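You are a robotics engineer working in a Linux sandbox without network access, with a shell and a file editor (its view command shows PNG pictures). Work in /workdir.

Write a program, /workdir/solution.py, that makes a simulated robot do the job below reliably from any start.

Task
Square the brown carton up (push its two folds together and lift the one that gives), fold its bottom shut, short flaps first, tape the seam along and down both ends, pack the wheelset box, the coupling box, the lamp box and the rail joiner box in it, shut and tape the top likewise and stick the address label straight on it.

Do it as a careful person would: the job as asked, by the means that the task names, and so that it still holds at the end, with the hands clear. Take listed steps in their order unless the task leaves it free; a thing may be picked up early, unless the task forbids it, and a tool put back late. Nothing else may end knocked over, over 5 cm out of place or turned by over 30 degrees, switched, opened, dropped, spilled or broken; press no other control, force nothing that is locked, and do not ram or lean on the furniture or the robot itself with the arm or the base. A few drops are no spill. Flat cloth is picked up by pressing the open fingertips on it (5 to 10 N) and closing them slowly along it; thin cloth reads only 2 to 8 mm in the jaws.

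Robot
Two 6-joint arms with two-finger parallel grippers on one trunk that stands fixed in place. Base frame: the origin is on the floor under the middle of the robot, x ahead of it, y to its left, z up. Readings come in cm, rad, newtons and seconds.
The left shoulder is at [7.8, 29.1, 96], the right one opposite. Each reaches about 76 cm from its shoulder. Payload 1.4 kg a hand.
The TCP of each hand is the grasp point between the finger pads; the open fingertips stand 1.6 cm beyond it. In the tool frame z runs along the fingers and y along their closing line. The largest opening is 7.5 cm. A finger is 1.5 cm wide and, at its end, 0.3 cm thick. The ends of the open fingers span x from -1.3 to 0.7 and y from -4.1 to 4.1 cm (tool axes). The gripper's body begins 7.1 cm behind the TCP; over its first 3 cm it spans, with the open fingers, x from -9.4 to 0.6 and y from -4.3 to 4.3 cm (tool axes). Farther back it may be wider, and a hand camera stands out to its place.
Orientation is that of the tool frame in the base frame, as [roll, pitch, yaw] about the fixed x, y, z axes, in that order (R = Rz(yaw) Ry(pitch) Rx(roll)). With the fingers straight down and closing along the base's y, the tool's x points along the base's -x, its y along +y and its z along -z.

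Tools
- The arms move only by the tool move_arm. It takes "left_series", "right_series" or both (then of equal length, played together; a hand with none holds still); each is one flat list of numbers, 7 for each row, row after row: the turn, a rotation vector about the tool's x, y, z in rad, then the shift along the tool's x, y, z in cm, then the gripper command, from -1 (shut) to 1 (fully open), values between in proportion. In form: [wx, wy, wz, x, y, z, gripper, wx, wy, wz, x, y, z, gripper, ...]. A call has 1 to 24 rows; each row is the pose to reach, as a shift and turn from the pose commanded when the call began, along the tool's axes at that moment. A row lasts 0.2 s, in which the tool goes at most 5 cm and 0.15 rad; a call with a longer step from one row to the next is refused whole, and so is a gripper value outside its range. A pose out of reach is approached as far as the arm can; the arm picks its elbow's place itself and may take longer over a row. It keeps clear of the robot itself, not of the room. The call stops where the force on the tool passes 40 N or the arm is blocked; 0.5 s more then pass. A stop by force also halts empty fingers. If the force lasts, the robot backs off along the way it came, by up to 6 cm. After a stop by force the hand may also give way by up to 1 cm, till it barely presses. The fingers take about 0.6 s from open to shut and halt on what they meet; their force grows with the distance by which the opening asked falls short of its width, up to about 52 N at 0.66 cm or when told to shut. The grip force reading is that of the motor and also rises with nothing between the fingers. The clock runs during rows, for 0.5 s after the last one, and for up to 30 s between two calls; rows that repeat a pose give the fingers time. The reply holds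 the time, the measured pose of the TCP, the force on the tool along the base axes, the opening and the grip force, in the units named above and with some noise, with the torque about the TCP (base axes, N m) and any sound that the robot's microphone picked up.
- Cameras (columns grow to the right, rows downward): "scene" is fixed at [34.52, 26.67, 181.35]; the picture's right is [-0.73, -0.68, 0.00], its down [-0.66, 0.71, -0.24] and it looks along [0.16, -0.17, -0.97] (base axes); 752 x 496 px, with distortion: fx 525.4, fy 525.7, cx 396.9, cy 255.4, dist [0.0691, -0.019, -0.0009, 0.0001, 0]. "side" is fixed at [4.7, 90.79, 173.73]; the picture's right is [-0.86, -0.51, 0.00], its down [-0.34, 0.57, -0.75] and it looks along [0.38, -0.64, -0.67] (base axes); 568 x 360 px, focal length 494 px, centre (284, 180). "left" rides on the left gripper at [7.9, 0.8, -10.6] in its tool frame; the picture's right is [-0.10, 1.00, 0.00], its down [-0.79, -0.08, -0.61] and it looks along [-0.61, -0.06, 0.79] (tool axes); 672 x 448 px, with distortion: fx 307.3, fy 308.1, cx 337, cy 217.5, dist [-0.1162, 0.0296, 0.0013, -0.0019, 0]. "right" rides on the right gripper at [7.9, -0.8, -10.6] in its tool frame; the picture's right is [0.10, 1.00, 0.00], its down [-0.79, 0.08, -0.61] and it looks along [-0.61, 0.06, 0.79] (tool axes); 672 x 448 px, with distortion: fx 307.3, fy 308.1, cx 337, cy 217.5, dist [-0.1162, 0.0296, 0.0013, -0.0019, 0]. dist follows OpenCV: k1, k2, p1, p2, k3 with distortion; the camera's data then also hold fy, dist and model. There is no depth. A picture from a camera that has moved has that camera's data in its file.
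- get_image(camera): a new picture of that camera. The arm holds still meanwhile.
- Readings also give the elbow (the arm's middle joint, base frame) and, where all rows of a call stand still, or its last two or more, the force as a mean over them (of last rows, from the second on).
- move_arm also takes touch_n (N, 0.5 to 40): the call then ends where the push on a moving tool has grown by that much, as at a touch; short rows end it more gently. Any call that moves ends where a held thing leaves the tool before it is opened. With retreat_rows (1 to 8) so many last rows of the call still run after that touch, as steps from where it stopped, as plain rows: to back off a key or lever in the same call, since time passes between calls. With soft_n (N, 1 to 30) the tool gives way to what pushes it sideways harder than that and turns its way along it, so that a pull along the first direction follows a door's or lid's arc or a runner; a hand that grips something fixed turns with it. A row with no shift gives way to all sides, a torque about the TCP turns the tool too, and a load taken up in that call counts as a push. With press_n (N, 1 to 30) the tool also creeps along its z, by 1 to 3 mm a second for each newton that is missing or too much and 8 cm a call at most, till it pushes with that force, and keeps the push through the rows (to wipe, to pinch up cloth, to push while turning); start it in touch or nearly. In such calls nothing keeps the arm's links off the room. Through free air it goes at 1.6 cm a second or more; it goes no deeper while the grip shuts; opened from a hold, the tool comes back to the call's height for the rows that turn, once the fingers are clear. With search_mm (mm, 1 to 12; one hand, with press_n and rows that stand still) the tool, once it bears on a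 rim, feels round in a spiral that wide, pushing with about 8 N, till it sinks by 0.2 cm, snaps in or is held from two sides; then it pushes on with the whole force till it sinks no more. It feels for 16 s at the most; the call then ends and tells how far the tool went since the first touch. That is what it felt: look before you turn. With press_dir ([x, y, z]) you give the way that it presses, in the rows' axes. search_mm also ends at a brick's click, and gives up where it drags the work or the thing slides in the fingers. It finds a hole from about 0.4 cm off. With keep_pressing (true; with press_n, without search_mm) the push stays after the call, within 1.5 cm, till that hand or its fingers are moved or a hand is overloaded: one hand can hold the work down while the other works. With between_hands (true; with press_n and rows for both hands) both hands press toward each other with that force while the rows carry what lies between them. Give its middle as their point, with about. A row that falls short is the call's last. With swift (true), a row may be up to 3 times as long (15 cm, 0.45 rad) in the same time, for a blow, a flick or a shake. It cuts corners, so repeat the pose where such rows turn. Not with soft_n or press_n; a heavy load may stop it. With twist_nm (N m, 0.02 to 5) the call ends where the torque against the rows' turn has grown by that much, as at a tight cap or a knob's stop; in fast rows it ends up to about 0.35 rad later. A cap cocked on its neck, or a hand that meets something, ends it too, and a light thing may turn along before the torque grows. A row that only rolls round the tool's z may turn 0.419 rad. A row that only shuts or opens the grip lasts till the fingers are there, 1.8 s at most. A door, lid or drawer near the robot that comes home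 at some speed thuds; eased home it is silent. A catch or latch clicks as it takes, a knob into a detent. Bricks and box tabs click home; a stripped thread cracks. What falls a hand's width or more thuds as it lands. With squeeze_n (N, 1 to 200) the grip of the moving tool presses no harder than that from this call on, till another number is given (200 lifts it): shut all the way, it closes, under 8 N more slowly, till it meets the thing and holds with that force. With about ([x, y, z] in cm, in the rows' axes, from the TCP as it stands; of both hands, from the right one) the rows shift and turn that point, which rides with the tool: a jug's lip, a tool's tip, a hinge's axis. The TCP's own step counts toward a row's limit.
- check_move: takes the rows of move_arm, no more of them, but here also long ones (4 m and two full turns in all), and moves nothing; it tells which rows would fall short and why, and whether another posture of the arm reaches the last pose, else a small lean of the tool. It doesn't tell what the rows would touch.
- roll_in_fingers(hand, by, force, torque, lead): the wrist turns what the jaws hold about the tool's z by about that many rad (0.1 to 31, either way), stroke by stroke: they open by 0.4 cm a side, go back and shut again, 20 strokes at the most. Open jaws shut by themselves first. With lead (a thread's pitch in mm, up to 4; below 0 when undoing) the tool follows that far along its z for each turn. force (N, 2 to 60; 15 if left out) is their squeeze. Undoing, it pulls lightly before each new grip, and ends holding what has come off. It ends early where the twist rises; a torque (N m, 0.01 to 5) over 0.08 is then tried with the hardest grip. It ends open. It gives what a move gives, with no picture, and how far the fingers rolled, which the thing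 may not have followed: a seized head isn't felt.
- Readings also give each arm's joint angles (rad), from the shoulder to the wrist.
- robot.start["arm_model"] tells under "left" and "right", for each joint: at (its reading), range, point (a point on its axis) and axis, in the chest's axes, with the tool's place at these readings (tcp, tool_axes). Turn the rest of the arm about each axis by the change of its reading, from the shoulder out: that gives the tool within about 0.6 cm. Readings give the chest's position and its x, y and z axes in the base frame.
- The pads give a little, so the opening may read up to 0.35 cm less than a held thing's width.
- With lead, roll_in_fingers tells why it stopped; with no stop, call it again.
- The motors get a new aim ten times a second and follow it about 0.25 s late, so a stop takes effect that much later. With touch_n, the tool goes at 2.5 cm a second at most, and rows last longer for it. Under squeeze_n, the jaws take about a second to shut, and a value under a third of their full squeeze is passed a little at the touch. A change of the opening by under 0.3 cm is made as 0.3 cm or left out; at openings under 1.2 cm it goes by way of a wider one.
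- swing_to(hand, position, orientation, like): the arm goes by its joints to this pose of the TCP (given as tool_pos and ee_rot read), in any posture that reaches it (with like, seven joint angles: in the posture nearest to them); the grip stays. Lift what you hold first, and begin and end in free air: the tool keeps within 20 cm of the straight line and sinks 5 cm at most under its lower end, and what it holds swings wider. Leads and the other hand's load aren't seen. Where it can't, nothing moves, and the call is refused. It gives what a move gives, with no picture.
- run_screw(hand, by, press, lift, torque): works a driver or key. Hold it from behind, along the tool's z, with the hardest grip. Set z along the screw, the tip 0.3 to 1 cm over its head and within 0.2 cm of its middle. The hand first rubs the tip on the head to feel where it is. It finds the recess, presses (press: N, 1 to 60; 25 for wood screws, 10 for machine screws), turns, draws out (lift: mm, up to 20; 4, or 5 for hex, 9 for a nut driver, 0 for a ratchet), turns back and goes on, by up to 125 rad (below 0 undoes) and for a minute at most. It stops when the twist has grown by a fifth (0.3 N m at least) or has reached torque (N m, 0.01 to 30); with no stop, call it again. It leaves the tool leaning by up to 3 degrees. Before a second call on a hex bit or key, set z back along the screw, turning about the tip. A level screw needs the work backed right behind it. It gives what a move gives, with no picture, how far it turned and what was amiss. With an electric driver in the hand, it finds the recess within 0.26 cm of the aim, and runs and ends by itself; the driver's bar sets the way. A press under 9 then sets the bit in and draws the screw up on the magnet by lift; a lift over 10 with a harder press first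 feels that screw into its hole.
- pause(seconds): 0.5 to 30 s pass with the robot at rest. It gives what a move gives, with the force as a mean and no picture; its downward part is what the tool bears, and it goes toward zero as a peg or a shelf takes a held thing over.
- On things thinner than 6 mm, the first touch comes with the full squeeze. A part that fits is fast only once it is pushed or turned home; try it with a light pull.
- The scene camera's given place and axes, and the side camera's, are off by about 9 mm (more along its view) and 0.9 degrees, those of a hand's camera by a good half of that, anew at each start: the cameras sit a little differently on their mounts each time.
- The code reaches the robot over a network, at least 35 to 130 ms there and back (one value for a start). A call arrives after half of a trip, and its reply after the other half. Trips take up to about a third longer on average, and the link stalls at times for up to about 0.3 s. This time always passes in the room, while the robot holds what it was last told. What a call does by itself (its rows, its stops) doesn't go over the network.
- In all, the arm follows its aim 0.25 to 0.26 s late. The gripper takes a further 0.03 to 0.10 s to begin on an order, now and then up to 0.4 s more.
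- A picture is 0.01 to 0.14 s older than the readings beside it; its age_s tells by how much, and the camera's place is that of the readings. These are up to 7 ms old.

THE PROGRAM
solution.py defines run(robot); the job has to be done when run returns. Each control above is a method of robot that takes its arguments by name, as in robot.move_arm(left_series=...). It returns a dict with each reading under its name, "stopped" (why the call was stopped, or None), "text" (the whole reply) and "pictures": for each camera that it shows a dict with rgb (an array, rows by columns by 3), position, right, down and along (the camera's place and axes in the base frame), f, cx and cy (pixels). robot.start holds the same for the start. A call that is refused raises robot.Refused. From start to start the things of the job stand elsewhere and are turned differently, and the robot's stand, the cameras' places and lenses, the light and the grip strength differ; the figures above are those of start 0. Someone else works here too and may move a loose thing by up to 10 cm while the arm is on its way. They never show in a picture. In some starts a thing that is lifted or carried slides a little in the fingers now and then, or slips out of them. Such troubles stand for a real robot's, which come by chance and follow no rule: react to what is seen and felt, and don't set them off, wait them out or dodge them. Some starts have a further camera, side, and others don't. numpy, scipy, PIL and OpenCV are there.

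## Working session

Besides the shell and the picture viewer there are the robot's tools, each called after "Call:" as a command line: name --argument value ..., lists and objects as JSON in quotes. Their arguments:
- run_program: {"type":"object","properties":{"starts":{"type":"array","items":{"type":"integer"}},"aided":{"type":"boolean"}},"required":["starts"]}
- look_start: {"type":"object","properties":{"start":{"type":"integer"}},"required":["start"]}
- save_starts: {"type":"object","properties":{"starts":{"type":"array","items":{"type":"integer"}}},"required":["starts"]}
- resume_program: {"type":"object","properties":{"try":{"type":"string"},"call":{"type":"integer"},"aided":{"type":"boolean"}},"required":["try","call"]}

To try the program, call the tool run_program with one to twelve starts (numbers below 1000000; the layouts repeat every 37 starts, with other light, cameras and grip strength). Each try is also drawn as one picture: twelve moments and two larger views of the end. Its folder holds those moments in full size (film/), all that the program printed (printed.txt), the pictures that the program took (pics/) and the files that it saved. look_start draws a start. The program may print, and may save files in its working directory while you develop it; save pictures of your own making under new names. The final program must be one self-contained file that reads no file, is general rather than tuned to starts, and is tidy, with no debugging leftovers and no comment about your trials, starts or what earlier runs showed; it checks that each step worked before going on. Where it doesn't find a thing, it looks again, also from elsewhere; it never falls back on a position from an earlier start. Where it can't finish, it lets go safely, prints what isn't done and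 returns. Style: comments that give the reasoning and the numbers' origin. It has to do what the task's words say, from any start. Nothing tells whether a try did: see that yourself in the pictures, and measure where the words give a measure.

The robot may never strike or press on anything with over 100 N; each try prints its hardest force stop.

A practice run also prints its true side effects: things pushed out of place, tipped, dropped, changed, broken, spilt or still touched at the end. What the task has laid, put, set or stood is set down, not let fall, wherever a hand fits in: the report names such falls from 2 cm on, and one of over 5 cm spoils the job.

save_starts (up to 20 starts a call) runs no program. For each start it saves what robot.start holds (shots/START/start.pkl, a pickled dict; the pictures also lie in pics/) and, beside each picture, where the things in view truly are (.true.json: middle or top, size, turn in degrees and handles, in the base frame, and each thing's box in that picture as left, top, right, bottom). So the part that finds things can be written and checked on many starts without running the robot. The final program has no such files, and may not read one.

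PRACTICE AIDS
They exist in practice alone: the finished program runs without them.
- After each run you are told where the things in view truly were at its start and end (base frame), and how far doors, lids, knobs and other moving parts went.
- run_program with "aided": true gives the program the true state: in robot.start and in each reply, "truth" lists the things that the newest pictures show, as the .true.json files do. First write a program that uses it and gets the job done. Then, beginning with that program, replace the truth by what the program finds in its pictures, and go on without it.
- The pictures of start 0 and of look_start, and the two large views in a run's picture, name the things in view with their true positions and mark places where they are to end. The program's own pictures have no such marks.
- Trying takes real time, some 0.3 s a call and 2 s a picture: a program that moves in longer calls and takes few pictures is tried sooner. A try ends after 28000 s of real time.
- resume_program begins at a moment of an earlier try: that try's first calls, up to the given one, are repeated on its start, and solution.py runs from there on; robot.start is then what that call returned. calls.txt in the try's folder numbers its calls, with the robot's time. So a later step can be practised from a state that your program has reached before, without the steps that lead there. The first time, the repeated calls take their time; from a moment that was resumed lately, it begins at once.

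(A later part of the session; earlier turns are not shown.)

```bash
cd /workdir; cat src/a_base.py src/b_arm.py
```

```text
"""Makes up the brown carton, packs the four boxes in it, tapes it and labels it.

Lengths are in cm, forces in N and angles in degrees unless they are joint angles (rad).
"""
import copy
import re
from collections import Counter, namedtuple
from functools import partial

import cv2
import numpy as np
from scipy.spatial.transform import Rotation

X, Y, Z = np.eye(3)
LEVEL = np.eye(3)

# ---------------------------------------------------------------------------------------
# The things of the job, as measured on the bench
# ---------------------------------------------------------------------------------------

BENCH = 80.0                  # height of the bench top

# The carton's own axes: x across it, y along the seam, z toward the open end.
HALF_X, HALF_Y = 7.25, 10.5   # half the inside; the walls' creases lie on their inner faces
CARD = 0.35                   # thickness of the card
MID_X, MID_Y = HALF_X + CARD / 2, HALF_Y + CARD / 2   # the flaps hinge in the card's middle
END = HALF_Y + CARD           # from the middle to the outside of an end wall
LONG_HINGE = 4.6              # from the middle of the walls to the long flaps' creases
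SHORT_HINGE = 4.25            # the short flaps' creases lie one card lower
FLAP = 7.25                   # from crease to free edge
SHUT = LONG_HINGE + CARD / 2  # from the middle to the outside of a shut end
OPEN = LONG_HINGE + FLAP      # from the middle to the edges of an open end
TAPE = 4.8                    # width of the tape

BOXES = {                     # in the order of packing: colour, then length, width, height
    "wheelset box": ("blue", (7.0, 4.0, 3.4)),
    "coupling box": ("red", (6.2, 4.2, 2.4)),
    "lamp box": ("green", (7.2, 3.6, 2.8)),
    "rail joiner box": ("yellow", (5.2, 3.6, 2.6)),
}
BOARD = (42.0, 19.0, 1.4)     # carries the boxes and the label feeder
LABEL = (11.4, 7.6)
LABEL_Z = 88.9                # it lies on top of its feeder...
OVERHANG = 2.4                # ...and one end stands out by this much


class Snag(Exception):
    """A step did not go as it should."""


# ---------------------------------------------------------------------------------------
# Small geometry
# ---------------------------------------------------------------------------------------

def vec(*values):
    return np.array(values, float)


def turn(rotvec):
    return Rotation.from_rotvec(rotvec).as_matrix()


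def rotvec(R):
    return Rotation.from_matrix(R).as_rotvec()


def rx(angle):
    return turn(X * np.radians(angle))


def ry(angle):
    return turn(Y * np.radians(angle))


def rz(angle):
    return turn(Z * np.radians(angle))


def sin(angle):
    return np.sin(np.radians(angle))


def cos(angle):
    return np.cos(np.radians(angle))


def length(v):
    return np.linalg.norm(v, axis=-1)


def bearing(v):
    return np.degrees(np.arctan2(v[1], v[0]))


def fold_angle(angle, period=360):
    """The same direction, within half a period of zero."""
    return (angle + period / 2) % period - period / 2


def blend(R0, R1, share):
    return R0 @ turn(rotvec(R0.T @ R1) * np.clip(share, 0, 1))


def aim(azimuth, tilt, roll=0):
    """Fingers tilted from straight down toward an azimuth. Unrolled, the camera is below."""
    return rz(azimuth) @ ry(-tilt) @ rz(roll) @ np.diag([-1.0, 1.0, -1.0])


class Place(namedtuple("Place", "p yaw")):
    """Where a thing stands and how it is turned about the vertical."""

    @property
    def R(self):
        return rz(self.yaw)

    def at(self, x, y, z):
        return self.p + self.R @ vec(x, y, z)

    def local(self, point):
        return (point - self.p) @ self.R

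    def differs(self, other, distance, angle):
        return length(self.p - other.p) > distance or abs(self.yaw - other.yaw) > angle


Block = namedtuple("Block", "p R half")   # a cuboid: middle, axes, half its size


def block(place, middle, size):
    return Block(place.at(*middle), place.R, vec(*size) / 2)


def in_blocks(points, blocks):
    """The points in the axes of each block, as (..., block, 3), and the blocks' half sizes."""
    middles, axes, halves = (np.array(part) for part in zip(*blocks))
    return np.einsum("...bi,bij->...bj", points[..., None, :] - middles, axes), halves


def distances(points, blocks):
    """From each point to each block; below zero inside."""
    local, halves = in_blocks(points, blocks)
    beyond = np.abs(local) - halves
    return length(np.maximum(beyond, 0)) + np.minimum(beyond.max(-1), 0)


# ---------------------------------------------------------------------------------------
# The arm: joints, give, bulk and routes. A hand's pose is that of its fingertips.
# ---------------------------------------------------------------------------------------

TIP = 1.6   # from the TCP to the fingertips

# From robot.start["arm_model"]: a turret, three joints in its plane, a sideways joint, a roll.
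TURRET = vec(6, 30, 96)
SHOULDER_OFFSET, UPPER_ARM, ELBOW_OFFSET, FOREARM, WRIST_LINK = 2.0, 26.4, 6.0, 24.5, 7.4
WRIST_TO_TIP = vec(4.4, 0, 16.63 + TIP)
LOWEST = vec(-2.583, -1.536, 0.035, -1.536, 0.035, -2.059)
HIGHEST = vec(3.019, 2.059, 3.054, 1.536, 3.107, 2.059)
HOME = vec(0, 0.473, 1.62, 1.052, 1.571, 0)
# N cm per rad, from how far each joint reads off its command under a known push.
STIFFNESS = vec(25000, 25000, 25000, 1150, 1150, 1100)
# About how many cm the hand moves for a rad of each joint.
LEVERS = vec(45, 45, 35, 24, 18, 10)
LINK_RADIUS = 4.2


class Arm:
    """Side is +1 for left. The errors are each joint's true angle when it reads nought, and
    then how far the TCP is from its reading at the home posture, which is next to nothing."""

    def __init__(self, side, errors=np.zeros(9)):
        self.side, self.zero, self.turret = side, errors[:6], TURRET * (1, side, 1)
        tips, axes, _ = self.forward(np.array([HOME - self.zero, HOME]))
        read, true = tips - TIP * axes[..., 2]
        self.turret = self.turret + read - true + errors[6:]

    def forward(self, joints):
        """Fingertips, tool axes and points along the forearm and wrist."""
        q = np.moveaxis(joints + self.zero, -1, 0)[..., None]
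        out = X * np.cos(q[0]) - Y * np.sin(q[0])
        sideways = X * np.sin(q[0]) + Y * np.cos(q[0])

        def link(from_upright):
            return out * np.sin(from_upright) + Z * np.cos(from_upright)

        forearm, last = q[1] + q[2], q[1] + q[2] + q[3]
        elbow = (self.turret + SHOULDER_OFFSET * out + UPPER_ARM * link(q[1])
                 + ELBOW_OFFSET * link(forearm - np.pi / 2))
        bend = elbow + FOREARM * link(forearm)
        wrist = bend + WRIST_LINK * link(last)
        z = link(last) * np.sin(q[4]) - sideways * np.cos(q[4])
        unrolled = link(last + np.pi / 2)
        x = unrolled * np.cos(q[5]) - np.cross(z, unrolled) * np.sin(q[5])
        R = np.stack([x, np.cross(z, x), z], -1)
        # The last two points stand for the motor that sticks out on the back of the wrist.
        links = [elbow + (bend - elbow) * share for share in (0, 0.25, 0.5, 0.75, 1)]
        links += [wrist, wrist - 5.5 * unrolled, (bend + wrist) / 2 - 5 * unrolled]
        return wrist + R @ WRIST_TO_TIP, R, np.stack(links, -2)

    def inverse(self, tip, R):
        """Joint angles for a pose, and how many rad of room are left (below zero: out of reach)."""
        x, z = R[..., 0], R[..., 2]
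        wrist = tip - R @ WRIST_TO_TIP - self.turret
        azimuth = np.arctan2(wrist[..., 1], wrist[..., 0])
        c, s = np.cos(azimuth), np.sin(azimuth)
        last = np.arctan2(z[..., 0] * c + z[..., 1] * s, z[..., 2])
        sideways = np.arccos(np.clip(z[..., 0] * s - z[..., 1] * c, -1, 1))
        out = np.hypot(wrist[..., 0], wrist[..., 1]) - SHOULDER_OFFSET - WRIST_LINK * np.sin(last)
        up = wrist[..., 2] - WRIST_LINK * np.cos(last)
        span, lower = np.hypot(out, up), np.hypot(ELBOW_OFFSET, FOREARM)
        bend = np.arccos(np.clip((span**2 - UPPER_ARM**2 - lower**2) / (2 * UPPER_ARM * lower), -1, 1))
        shoulder = np.arctan2(out, up) - np.arctan2(lower * np.sin(bend), UPPER_ARM + lower * np.cos(bend))
        elbow = bend + np.arctan2(ELBOW_OFFSET, FOREARM)
        unrolled = np.stack([np.cos(last) * c, np.cos(last) * s, -np.sin(last)], -1)
        roll = np.arctan2((np.cross(x, unrolled) * z).sum(-1), (x * unrolled).sum(-1))
        pitch = fold_angle(last - shoulder - elbow, 2 * np.pi)
        joints = np.stack([-azimuth, shoulder, elbow, pitch, sideways, roll], -1) - self.zero
        room = np.minimum(joints - LOWEST, HIGHEST - joints).min(-1)
        # The arm is stretched at 51.6 cm; the last centimetre is of no use.
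        return joints, np.minimum(room, (50.5 - span) * 0.08)

    def brace(self, joints, loads):
        """The angles to command so that the soft joints, bent by the loads, come to the
        given ones. A load is a point in the tool's axes and the force that acts on it."""
        tips, axes, _ = self.forward(np.vstack([joints, joints + 1e-4 * np.eye(6)]))
        work = sum((tips + axes @ point) @ force for point, force in loads)
        return joints - (work[1:] - work[0]) / 1e-4 / STIFFNESS

    def carry(self, view, joints, mount):
        """A view of the hand's camera, put where this arm and the error of its mount have it."""
        (read_tip, read_R, _), (tip, R, _) = Arm(self.side).forward(joints), self.forward(joints)
        eye = tip + R @ ((view.eye - read_tip) @ read_R + mount[:3])
        return view.moved(np.append(eye - view.eye, rotvec(R @ turn(mount[3:]) @ read_R.T)))

    def bulk(self, joints, gap, cargo=()):
        """The arm as balls: their middles and radii. Cargo is rows of x, y, z, radius."""
        tip, R, links = self.forward(joints)
        balls = np.vstack([np.pad(hand_points(gap), ((0, 0), (0, 1))), np.reshape(cargo, (-1, 4))])
        middles = tip[..., None, :] + np.einsum("...ij,kj->...ki", R, balls[:, :3])
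        return (np.concatenate([middles, links], -2),
                np.append(balls[:, 3], [LINK_RADIUS] * links.shape[-2]))


def hand_points(gap):
    """Points on the outside of a hand that is open by gap, in its axes."""
    points = []
    for back in (0, 1.5, 3, 5, 7, 8.6):
        # A finger is a plate: one edge straight, one slanted, thicker toward its root.
        thick, slanted = 0.3 + 0.22 * back, -1.3 - 0.94 * back
        for x, y in ((0.7, thick), ((0.7 + slanted) / 2, thick), (slanted, 0.3 * thick)):
            points += [(x, gap / 2 + y, -back), (x, -gap / 2 - y, -back)]
    points += [(x, y, z) for x in (0.6, -4.4, -9.4) for y in (-4.3, 0, 4.3) for z in (-8.7, -11.7)]
    points += [(x, y, z) for x in (7, 10.5) for y in (-2.3, 2.3) for z in (-11.3, -15)]   # camera
    points += [(3, 0, -13), (5, 0, -13)]                                                  # its stalk
    points += [(-4.4 + 3.3 * cos(a), 3.3 * sin(a), z) for a in range(0, 360, 60)          # motor
               for z in (-15, -19, -22)]
    return np.array(points)


def find_route(start, goal, shape, blocks, other):
    """Joint postures from start to goal that keep shape(joints) clear of the blocks and of
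    the other arm's balls, or None. Two trees of free moves grow till they meet."""
    def clearances(joints):
        middles, radii = shape(joints)
        to_blocks = (distances(middles, blocks) - radii[:, None]).min(1)
        to_arm = (length(middles[:, :, None] - other[0]) - radii[:, None] - other[1]).min((1, 2))
        return np.column_stack([to_blocks, to_arm - 1.5]), middles

    end_gaps, end_middles = clearances(np.array([start, goal]))

    def walk(a, b):
        """The free part of the move from a to b, and whether that is all of it."""
        count = int(np.abs((b - a) * LEVERS).sum() / 2) + 1
        joints = a + (b - a) * np.arange(1, count + 1)[:, None] / count
        gaps, middles = clearances(joints)
        # 2.5 cm cover the arm's cut corners. Near an end that is closer to something, the
        # need starts from what that end has and grows with the distance from it.
        away = length(middles[:, None] - end_middles).max(-1)
        free = (gaps >= np.minimum(2.5, (end_gaps - 0.25 + 0.2 * away[..., None]).min(1))).all(1)
        return joints[:count if free.all() else free.argmin()], free.all()

    def grow(tree, target):
        branch = min(tree, key=lambda b: np.abs((b[-1] - target) * LEVERS).sum())
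        joints, arrived = walk(branch[-1], target)
        if len(joints):
            branch = branch + [joints[-1]]
            tree.append(branch)
        return branch, arrived

    if end_gaps[1, -1] < 0.5:   # the robot would stop short of the other arm
        return None
    if walk(start, goal)[1]:
        return [start, goal]
    chance = np.random.default_rng(0)
    # Stay in front of the trunk, with the elbow up.
    low = np.maximum(LOWEST + 0.06, (-1.3, -0.8, 0, -2, 0, -3))
    high = np.minimum(HIGHEST - 0.06, (1.3, 1.5, 2.6, 2, 4, 3))
    trees = [[start]], [[goal]]
    for attempt in range(1200):
        mine, theirs = trees[attempt % 2], trees[1 - attempt % 2]
        stride = chance.normal(size=6) * chance.choice([3, 8]) / LEVERS
        near, _ = grow(mine, np.clip(mine[chance.integers(len(mine))][-1] + stride, low, high))
        far, met = grow(theirs, near[-1])
        if met:
            break
    else:
        return None
    route = (near + far[-2::-1])[::-1 if attempt % 2 else 1]
    for _ in range(40):   # cut the detours
        i, j = sorted(chance.integers(len(route) - 1, size=2))
        a, b = (route[k] + (route[k + 1] - route[k]) * chance.random() for k in (i, j))
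        if i < j and walk(a, b)[1]:
            route = route[:i + 1] + [a, b] + route[j + 1:]
    return route
```

```bash
cd /workdir; cat src/c_rig.py; cat fake.py; cat dev.py
```

```text
# ---------------------------------------------------------------------------------------
# Moving the hands
# ---------------------------------------------------------------------------------------

WIDE = 7.5          # the largest opening
NOTHING = vec(0, 0, 0)

# A waypoint: where the hand's working point is to be, the tool's axes, the force that the
# point is to exert there, and the opening (None leaves it as it is).
Goal = namedtuple("Goal", "p R push gap", defaults=(NOTHING, None))


class Hand:
    def __init__(self, name, side):
        self.name, self.side = name, side
        self.arm = Arm(side)      # as it truly is, once it has been calibrated
        self.nominal = Arm(side)  # as the robot takes it to be
        self.gap = WIDE           # the opening last asked for
        self.point = NOTHING      # the working point, in the tool's axes from the fingertips
        self.source = None        # where it took a box from
        self.take(None, (), None)

    def take(self, name, cargo, refuge, weight=(NOTHING, NOTHING)):
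        """Cargo is the thing as balls; the refuge a goal where it is out of the way."""
        self.holds, self.cargo, self.refuge, self.weight = name, cargo, refuge, weight

    def let_go(self):
        self.take(None, (), None)
        self.work_with(NOTHING)

    def read(self, reply):
        R = Rotation.from_euler("xyz", reply[self.name + "_ee_rot"]).as_matrix()
        self.reading = vec(*reply[self.name + "_tool_pos"]) + TIP * R[:, 2], R
        self.joints = self.nominal.inverse(*self.reading)[0]
        self.tip, self.R = self.arm.forward(self.joints)[:2]
        self.width = reply[self.name + "_gripper_width"]

    def correct(self, errors):
        self.arm = Arm(self.side, errors)
        self.tip, self.R = self.arm.forward(self.joints)[:2]
        self.goal = Goal(self.p, self.R)

    @property
    def p(self):
        """Where the working point is, by the readings."""
        return self.tip + self.R @ self.point

    def restart(self):
        """The robot takes the measured pose as its new command after a stop."""
        self.command = self.reading
        self.goal = Goal(self.p, self.R)

    def joints_for(self, goal):
        return self.arm.inverse(goal.p - goal.R @ self.point, goal.R)

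    def work_with(self, point):
        self.goal = self.goal._replace(p=self.goal.p + self.goal.R @ (point - self.point))
        self.point = point

    def command_for(self, goal):
        joints, room = self.joints_for(goal)
        if room < -0.15:
            raise Snag(f"the {self.name} hand can't reach {goal.p.round()}")
        return self.nominal.forward(self.arm.brace(joints, [self.weight, (self.point, -goal.push)]))[:2]

    def bulk(self, joints, gap=None):
        return self.arm.bulk(joints, self.gap if gap is None else gap, self.cargo)

    def covers(self):
        """Blocks that stand for this arm where it may hide something from a camera."""
        links = self.arm.forward(self.joints)[2]
        upper = np.linspace(self.arm.turret, links[0], 5)
        parts = [((-4.4, 0, -11), (5.5, 5.5, 3)), ((-4.4, 0, -18), (3.6, 3.6, 4)),
                 ((5.5, 0, -13.2), (5.2, 2, 2))]
        for y in (-self.width / 2 - 0.5, self.width / 2 + 0.5):
            parts += [((-1.5, y, -1.5), (2.5, 0.7, 1.7)), ((-3.5, y, -5.5), (4.5, 1.5, 2.5))]
        return ([Block(self.tip + self.R @ middle, self.R, vec(*half)) for middle, half in parts]
                + [Block(p, LEVEL, vec(3.8, 3.8, 3.8)) for p in (*links, *upper)])


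class Rig:
    """The two arms, and what they have to keep clear of."""

    def __init__(self, robot):
        self.robot = robot
        self.left, self.right = self.hands = Hand("left", 1), Hand("right", -1)
        self.obstacles = {}
        self.heard = Counter()
        self.read(robot.start)
        for hand in self.hands:
            hand.restart()

    def read(self, reply):
        for hand in self.hands:
            hand.read(reply)
        for sounds in re.findall(r"heard: (.*)", reply["text"]):
            self.heard.update(re.findall(r"\w+", sounds))

    def other(self, hand):
        return self.right if hand is self.left else self.left

    def blocks(self, without=()):
        return [b for name, group in self.obstacles.items() if name not in without for b in group]

    def pause(self, seconds):
        self.read(self.robot.pause(seconds=seconds))

    def send(self, goals, **options):
        """Plays one row for each goal. Tells whether a touch ended it; any other stop snags."""
        rows = {hand: [] for hand in goals}
        last = {hand: hand.command for hand in goals}
        for step in zip(*goals.values()):
            ahead = {hand: hand.command_for(goal) for hand, goal in zip(goals, step)}
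            # Bracing can lengthen a row beyond the 5 cm and 0.15 rad allowed.
            parts = max(int(max(length(ahead[h][0] - last[h][0]) / 4.6,
                                length(rotvec(last[h][1].T @ ahead[h][1])) / 0.145)) + 1 for h in goals)
            for hand, goal in zip(goals, step):
                (p0, R0), (p1, R1) = last[hand], ahead[hand]
                rows[hand] += [(p0 + (p1 - p0) * share, blend(R0, R1, share), goal)
                               for share in np.arange(1, parts + 1) / parts]
            last = ahead
        for first in range(0, len(next(iter(rows.values()))), 24):
            series = {}
            for hand in goals:
                p0, R0 = hand.command
                series[hand.name + "_series"] = [
                    float(number) for p, R, goal in rows[hand][first:first + 24]
                    for number in (*rotvec(R0.T @ R), *((p - TIP * R[:, 2] - p0) @ R0 + TIP * Z),
                                   np.clip(2 * goal.gap / WIDE - 1, -1, 1))]
            reply = self.robot.move_arm(**series, **options)
            self.read(reply)
            for hand in goals:
                p, R, hand.goal = rows[hand][first:first + 24][-1]
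                hand.command, hand.gap = (p, R), hand.goal.gap
            if reply["stopped"]:
                for hand in self.hands:
                    hand.restart()
                if "touch_n" in options:
                    return True
                raise Snag("a move was stopped: " + reply["stopped"][:60])
            short = [hand for hand in goals if re.search(
                rf"^{hand.name}.*(out of reach|would meet)", reply["text"], re.MULTILINE)]
            for hand in short:
                hand.restart()
            if short:
                raise Snag(f"the {short[0].name} hand fell short of its pose")
        return False

    def move(self, paths, step=1.5, **options):
        """Takes the hands together through their goals, along straight lines of step cm a row."""
        goals = {hand: [hand.goal._replace(gap=hand.gap)] for hand in paths}
        for targets in zip(*paths.values()):
            starts = [goals[hand][-1] for hand in paths]
            # The force changes by 3 N a row at the most, so that it doesn't come as a blow.
            count = max(int(max(length(b.p - a.p) / step, length(b.push - a.push) / 3,
                                length(rotvec(a.R.T @ b.R)) / min(0.08 * step, 0.13))) + 1
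                        for a, b in zip(starts, targets))
            for hand, a, b in zip(paths, starts, targets):
                gap = a.gap if b.gap is None else b.gap
                goals[hand] += [Goal(a.p + (b.p - a.p) * share, blend(a.R, b.R, share),
                                     a.push + (b.push - a.push) * share, a.gap + (gap - a.gap) * share)
                                for share in np.arange(1, count + 1) / count]
        return self.send({hand: rows[1:] for hand, rows in goals.items()}, **options)

    def go(self, hand, *goals, **options):
        return self.move({hand: goals}, **options)

    def shift(self, hand, *offsets, **options):
        """Moves the hand by these offsets from its last goal, and lets its push go."""
        p, R = hand.goal[:2]
        return self.go(hand, *[Goal(p + offset, R) for offset in offsets], **options)

    def grip(self, hand, gap, **options):
        self.send({hand: [hand.goal._replace(gap=gap)] * 3}, **options)

    def settle(self, hand, goal, within=0.1):
        """Goes to a goal in free air and takes out what the joints' friction leaves over."""
        self.go(hand, goal, step=1)
        for _ in range(2):
            if length(goal.p - hand.p) > within:
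                self.go(hand, goal._replace(p=hand.goal.p + 0.8 * (goal.p - hand.p)))

    def feel(self, goals, before=1.0, beyond=2.0, stride=0.4):
        """Edges the hands along their pushes till they meet something near their goals, and
        leaves them bearing on it. Gives how much farther off it was, averaged over the hands.

        The force reading is swamped by friction, but a hand that stops following is plain.
        """
        ways = {hand: goal.push / length(goal.push) for hand, goal in goals.items()}

        def at(depth):
            return {hand: [goal._replace(p=goal.p + ways[hand] * depth, push=NOTHING)]
                    for hand, goal in goals.items()}

        def reached():
            return np.mean([(hand.p - goal.p) @ ways[hand] for hand, goal in goals.items()])

        # The run-up turns the joints' friction the way it will act from here on.
        self.move({hand: far + at(-before)[hand] for hand, far in at(-before - 1).items()}, step=0.8)
        last = reached()
        lag = np.clip(-before - last, 0, 0.4)
        for depth in np.arange(stride - before, beyond, stride):
            self.move(at(depth))
            if reached() - last < 0.45 * stride:
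                offset = reached() + lag
                self.move({hand: [goal._replace(p=goal.p + ways[hand] * offset)]
                           for hand, goal in goals.items()})
                return offset
            last = reached()
        raise Snag("nothing was felt where it should be")

    def travel(self, goals):
        """Takes the hands to their goals, one after the other, clear of everything known."""
        for order in (list(goals), list(goals)[::-1]):
            routes = self.routes({hand: goals[hand] for hand in order})
            if routes:
                for hand, rows in routes.items():
                    self.send({hand: rows})
                return
        raise Snag("there is no free way for the " + " and ".join(h.name for h in goals) + " hand")

    def routes(self, goals):
        postures = {hand: hand.joints for hand in self.hands}
        routes = {}
        for hand, goal in goals.items():
            gap = hand.gap if goal.gap is None else goal.gap
            end, room = hand.joints_for(goal)
            if room < -0.04:
                raise Snag(f"the {hand.name} hand can't reach {goal.p.round()}")
            other = self.other(hand)
            route = find_route(postures[hand], end, partial(hand.bulk, gap=max(gap, hand.width)),
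                               self.blocks(), other.bulk(postures[other]))
            if route is None:
                return None
            postures[hand] = end
            # Rows as long as a row may be, evenly spaced along the route.
            joints = np.vstack([np.linspace(a, b, 40) for a, b in zip(route, route[1:])])
            tips, axes, _ = hand.arm.forward(joints)
            turns = length(rotvec(np.swapaxes(axes[:-1], 1, 2) @ axes[1:]))
            way = np.cumsum([0, *np.maximum(length(np.diff(tips, axis=0)) / 4, turns / 0.13) + 1e-9])
            marks = np.linspace(0, way[-1], int(way[-1]) + 2)[1:]
            tips, axes, _ = hand.arm.forward(np.column_stack([np.interp(marks, way, q) for q in joints.T]))
            routes[hand] = [Goal(tip + R @ hand.point, R, NOTHING, gap) for tip, R in zip(tips, axes)]
        return routes

    def ease(self, hand, goals, without=()):
        """1 if the arm has 8 degrees of room in its joints and 1.5 cm of air at all these
        goals; less as it gets tight, below 0 where it doesn't work."""
        joints, room = hand.joints_for(Goal(np.array([g.p for g in goals]), np.array([g.R for g in goals])))
        middles, radii = hand.bulk(joints, goals[0].gap)
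        air = (distances(middles, self.blocks(("bench", *without))) - radii[:, None]).min()
        return min(np.degrees(room.min()) / 8, air / 1.5, 1)

    def choose(self, hand, styles, goals_of, without=()):
        """The first style of doing something that is easy for the arm, or else the easiest."""
        best = None, -np.inf
        for style in styles:
            ease = self.ease(hand, goals_of(style), without)
            if ease == 1:
                return style
            best = max(best, (style, ease), key=lambda pair: pair[1])
        return best[0]
"""Dry run: ideal arms, truth for sight, no contacts. Finds reach and route troubles."""
import sys, time, core, util, traceback, warnings; warnings.simplefilter("ignore")
from core import *
np.set_printoptions(precision=1,suppress=True,linewidth=200)
class Fake:
    def __init__(s,st): s.start=st; s.r=dict(st); s.n=0; s.rows=0; s.worst=(9,)
    def pause(s,seconds): return s.r
    def move_arm(s,**kw):
        s.n+=1; r=s.r; r['text']='heard: rip, rip, rip, rip, rip, snap'; r['stopped']=None
        who=[f.name for f in traceback.extract_stack() if f.name not in('send','move','go','move_arm','<module>','shift')][-1]
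        for h,side in(('left',1),('right',-1)):
            if h+'_series' not in kw: continue
            rows=np.reshape(kw[h+'_series'],(-1,7)); p0=vec(*r[h+'_tool_pos']); R0=Rotation.from_euler('xyz',r[h+'_ee_rot']).as_matrix(); s.rows+=len(rows)
            assert length(np.diff(rows[:,3:6],axis=0,prepend=0)).max()<5
            for w in rows:
                p,R=p0+R0@w[3:6],R0@turn(w[:3]); q,m=Arm(side).inverse(p+1.6*R[:,2],R)
                k=np.minimum(q-LOWEST,HIGHEST-q)
                s.worst=min(s.worst,(round(float(m),2),h[0],'D' if k.min()>m+1e-6 else 'J%d'%(k.argmin()+1),who))
                if rig:
                    hd=rig[0].left if side>0 else rig[0].right; mid,rad=Arm(side).bulk(q,3.75*(w[6]+1))
                    if 'trunk' in rig[0].obstacles: s.body=min(s.body,(round(float((distances(mid,rig[0].obstacles['trunk'])-rad[:,None]).min()),1),h[0],who))
            r[h+'_tool_pos']=p; r[h+'_ee_rot']=Rotation.from_matrix(R).as_euler('xyz'); r[h+'_gripper_width']=3.75*(w[6]+1)
        B=[Arm(sd).bulk(Arm(sd).inverse(vec(*r[h+'_tool_pos'])+1.6*(R:=Rotation.from_euler('xyz',r[h+'_ee_rot']).as_matrix())[:,2],R)[0],r[h+'_gripper_width']) for h,sd in(('left',1),('right',-1))]
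        s.arms=min(s.arms,(round(float((length(B[0][0][:,None]-B[1][0])-B[0][1][:,None]-B[1][1]).min()),1),who))
        return r
rig=[]
class Dry(Job):
    def look(s,camera='scene'): return View(s.robot.start['pictures']['scene'])
    def calibrate(s,scene):
        for poses in SHOWING: s.rig.travel({hand: Goal(vec(x, y, 93), aim(azimuth, 68, 90 * hand.side), gap=0) for hand, (x, y, azimuth) in zip(s.rig.hands, poses)})
        for poses in LOOKING: s.rig.travel({hand: Goal(vec(*pose[:3]), aim(*pose[3:]), gap=WIDE) for hand, pose in zip(s.rig.hands, poses)})
    def spot(s,view,name,guesses,reach,swing):
        if name in s.places: return True
        shape=s.shape(name); s.note(name,max((view.find(shape,g,reach,swing) for g in guesses),key=lambda f:f[1])[0]); return True
    def search(s,name): s.rest()
    def reach_for(s,name,goals_of,camera): s.rig.travel(goals_of(s.places[name])); s.what=name; return s.places[name]
    def see_carton(s,*a): s.rest()
    def approach(s,goals_of): s.rig.travel(goals_of(s.carton.place)); s.what='flap'; return s.carton.place
def feel(s,goals,**k): s.move({h:[g] for h,g in goals.items()}); return 0
Rig.feel=feel; g0=Rig.grip; c0=Rig.choose
def grip(s,hand,gap,**k):
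    g0(s,hand,gap,**k)
    if gap==0: hand.width=BOXES[job.what][1][1] if job.what in BOXES else 2.2 if job.what=='gun' else .27
def choose(s,hand,styles,goals_of,without=()):
    st=c0(s,hand,styles,goals_of,without); e=s.ease(hand,goals_of(st),without)
    if e<.5: notes.append('%s:%s ease %.1f'%(traceback.extract_stack()[-2].name,hand.name[0],e))
    return st
Carton.mended=lambda s,v:s; Rig.grip=grip; Rig.choose=choose
core.Hand.command_for=lambda s,goal:(goal.p-goal.R@s.point,goal.R)
for n in map(int,sys.argv[1:]):
    r=Fake(util.load(n)); job=Dry(r); t0=time.time(); notes=[]; rig[:]=[job.rig]
    for k,(name,step) in enumerate(job.steps()):
        r.worst=r.body=r.arms=(9,)
        try: step()
        except Snag as e: notes.append(f'FAIL {name}: {e} {[f.name+str(f.lineno) for f in traceback.extract_tb(e.__traceback__)[1:4]]}'); break
        if r.worst[0]<.03: notes.append(f'[{k}]{r.worst}')
        if r.body[0]<.5: notes.append(f'[{k}]body{r.body}')
        if r.arms[0]<2: notes.append(f'[{k}]arms{r.arms}')
    print(n,'calls',r.n,'rows',r.rows,'%.0fs'%(time.time()-t0),*notes,flush=True)
"""Development harness: checkpoints, truth comparison, optional truth override."""
import os, sys, pickle, time, traceback, numpy as np
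import core
from core import *
np.set_printoptions(precision=1,suppress=True,linewidth=200)
class Tap:
    "counts calls, keeps the newest truth"
    def __init__(s,robot): s.r=robot; s.start=robot.start; s.n=0; s.T={}; s.fresh={}; s.t=robot.start.get('t',0); s.last=robot.start; s.take(robot.start)
    def take(s,r):
        t=r.get('truth')
        if t is not None:
            things={x['name'].replace('brown carton ',''):x for x in (t.get('things',[]) if isinstance(t,dict) else t)}
            s.T.update(things); s.fresh=things
        if 'left_tool_pos' in r: s.last=r; s.t=r['t']
    def __getattr__(s,k):
        f=getattr(s.r,k)
        if k=='Refused': return f
        def call(**kw):
            r=f(**kw); s.n+=1; s.take(r)
            if k=='get_image': s.pic=r['pictures'][kw['camera']]
            else:
                odd=[l[:110] for l in r['text'].split('\n') if not l.startswith(('t:','left_','right_','chest','heard: rip','heard: snap','stops so far')) and 'joints allow' not in l and l.strip()]
                if odd: print('   !!',s.n,odd)
            return r
        return call
def true_carton(T,like):
    "Carton from the listed parts, in the attitude of `like`"
    ang=lambda n:T[n]['now'] if n in T else None
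    th=next((T[n]['now'] for n in('left wall','right wall') if n in T),None)
    if th is None: th=180-T['back wall']['now'] if 'back wall' in T else 90
    u,v,w=Y,Z,X; d=-u*cos(th)+v*sin(th); P=[];W=[]
    mids={'front':-d*MID_X,'back':d*MID_X,'left':u*MID_Y,'right':-u*MID_Y}
    for k,m in mids.items():
        n='brown carton' if k=='front' else k+' wall'
        if n in T: P.append(m); W.append(T[n]['centre'])
        for e,sg in(('bottom',-1),('top',1)):
            n=f'{k} {e} flap'
            if n in T: P.append(m+w*sg*(4.6 if k in('front','back') else 4.25)); W.append(T[n]['pivot'])
    if len(P)<3: return None
    P,W=np.array(P),np.array(W,float); R=Rotation.align_vectors(W-W.mean(0),P-P.mean(0))[0].as_matrix(); c=W.mean(0)-R@P.mean(0)
    yaw=bearing(R@u)-90; Q=rz(yaw); own=Q@ry(-90) if like.lying else Q
    e='top' if like.foot_shut else 'bottom'; sg=1 if e=='top' else -1
    tilt=np.degrees(np.arccos(np.clip((R@w*sg)@own[:,2],-1,1))); bk=(R@v)@own[:,0]>0
    f=lambda k,old:T.get(f'{k} {e} flap',{'now':np.nan})['now']
    return Carton(Place(c,yaw),like.lying,like.foot_shut,(th-90)*(1 if bk else -1),f('front' if bk else 'back',like.near),f('back' if bk else 'front',like.far),f('left',like.left),f('right',like.right)),tilt
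def brief(c): return '%s %.0f s%.0f n%.0f f%.0f l%.0f r%.0f'%(c.place.p,c.place.yaw,*c[3:8])
TRUE={'board':'spares board','label':'address label','gun':'red tape gun','flat carton':'brown carton'}
class Dev(Job):
    override=False; verbose=True
    def look(s,camera='scene'):
        v=super().look(camera); r=s.robot
        pickle.dump(dict(n=r.n,camera=camera,picture=r.pic,truth=r.fresh,covers=v.covers,eye=v.eye,axes=v.axes,errors=s.errors,joints={h.name:h.joints for h in s.rig.hands},carton=s.carton,places=dict(s.places),stage=getattr(s,'stage',''),by=traceback.extract_stack()[-2].name,
                         hands={h.name:(h.tip,h.R,h.width) for h in s.rig.hands}),open('look_%03d.pkl'%r.n,'wb'))
        return v
    def calibrate(s,scene):
        super().calibrate(scene); T=s.robot.T; E=[]
        for k,p in s.places.items():
            t=T.get(TRUE.get(k,k))
            if t: E.append((p.p-(t['handles'][0] if k=='gun' else t['centre']))[:2])
        print('## calibrated: things off',np.mean(E,0),'sd',np.std(E,0),'zeros',*[np.degrees(s.errors[h][:6]).round().astype(int) for h in('left','right')])
    def clear_hands(s): print('   snag at call',s.robot.n); super().clear_hands()
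    def note(s,name,place):
        super().note(name,place); t=s.robot.fresh.get(TRUE.get(name,name))
        if t and s.verbose and traceback.extract_stack()[-2].name=='spot':
            p=t['handles'][0] if name=='gun' else t['centre']; print('   ',name,place.p[:2],round(place.yaw),'err',(place.p-p)[:2])
    def see_carton(s,*unknown):
        like=s.carton
        try: super().see_carton(*unknown); like=s.carton
        except Snag as e:
            if not s.override: raise
            print('   VISION',e)
        t=true_carton(s.robot.fresh,like)
        if t:
            print('   ',s.robot.n,'true',brief(t[0]),'tilt %.0f'%t[1],'| err',(s.carton.place.p-t[0].place.p)[:2],'%.0f'%(s.carton.place.yaw-t[0].place.yaw),*['%s%+.0f'%(k[0],getattr(s.carton,k)-getattr(t[0],k)) for k in unknown])
            if s.override:
                if t[1]>12: raise Snag('wrong attitude')
                if s.carton.place.differs(t[0].grounded().place,.8,3): s.note_carton(s.carton._replace(place=t[0].place))
                s.note_carton(s.carton._replace(**{k:getattr(t[0],k) for k in unknown if np.isfinite(getattr(t[0],k))}))
LOG=[]
def _send(rig,goals,_orig=Rig.send,**kw):
    h0=Counter(rig.heard)
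    try: return _orig(rig,goals,**kw)
    finally:
        tap=rig.robot
        if isinstance(tap,Tap):
            by=[f for f in traceback.extract_stack()[:-1] if f.name not in('move','go','shift','grip','follow','fold','stroke','squeeze','settle')]
            rec=dict(n=tap.n,by=f'{by[-1].name}:{by[-1].lineno}',heard=dict(rig.heard-h0),T=dict(tap.fresh),t=tap.t,carton=getattr(rig,'job',None) and rig.job.carton,
                hands={h.name[0]:dict(goal=goals[h][-1] if h in goals else None,p=h.p,R=h.R,tip=h.tip,cmd=h.command,w=h.width,F=vec(*tap.last[h.name+'_ft_force'])) for h in rig.hands})
            with open('trace.pkl','ab') as f: pickle.dump(rec,f)
Rig.send=_send
def key(r): return np.r_[r['t']*.2,r['left_tool_pos'],r['right_tool_pos']]
class Log:
    "everything goes to log.txt; only snags reach the tool's reply"
    def __init__(s): s.f=open('log.txt','w'); s.out=sys.stdout; s.line=''; s.stage=''
    def write(s,t):
        s.f.write(t); s.f.flush(); s.line+=t
        while '\n' in s.line:
            l,s.line=s.line.split('\n',1)
            if l.startswith('['): s.stage=l.split(']')[0]+']'
            if l.startswith(('Once','FAILED','end','While','##')): s.out.write(s.stage+' '+l.replace('Once more, since ','')[:220]+'\n')
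    def flush(s): pass
def go(robot,*a,**k):
    sys.stdout=log=Log()
    try: go_(robot,*a,**k)
    finally: sys.stdout=log.out
def go_(robot,cls=Dev,until=None,first=None):
    tap=Tap(robot); job=cls(tap); k0=0; t0=time.time()
    if robot.start['t']>0:
        f=min(os.listdir('/workdir/ck'),key=lambda f:length(vec(*map(float,f[:-4].split('_')))-key(robot.start))-1e-10*(os.path.getmtime('/workdir/ck/'+f)-1.79e9))
        k0,tap.n,d=pickle.load(open('/workdir/ck/'+f,'rb')); d['robot']=d['rig'].robot=tap; job.__dict__.update(d)
    job.rig.job=job
    for h in job.rig.hands:
        if not hasattr(h,'holds'): h.take(None,(),None)
    for k,(name,step) in enumerate(job.steps()):
        if k<k0: continue
        if k==until: break
        if k>k0:
            job.rig.pause(.5); job.rig.robot=job.rig.job=None; d={a:b for a,b in job.__dict__.items() if a!='robot'}
            pickle.dump((k,tap.n,d),open('/workdir/ck/'+'_'.join('%.2f'%x for x in key(tap.last))+'.pkl','wb')); job.rig.robot=tap; job.rig.job=job
        print(f'[{k}] call {tap.n} t{tap.t:.0f} {name}'); job.stage=name
        try: job.attempt(step) if hasattr(job,'attempt') else step()
        except Exception as e:
            print('FAILED at call',tap.n,repr(e),[f'{f.name}:{f.lineno}' for f in traceback.extract_tb(e.__traceback__)[1:]])
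            if hasattr(job,'give_up'): job.give_up()
            traceback.print_exc(file=sys.stdout); job.look(); job.look('left'); job.look('right')
            t=job.carton and true_carton(tap.T,job.carton)
            if t: print('true',brief(t[0]),t[1])
            break
    print('end call',tap.n,'t',tap.t,'real %.0f s'%(time.time()-t0))
```

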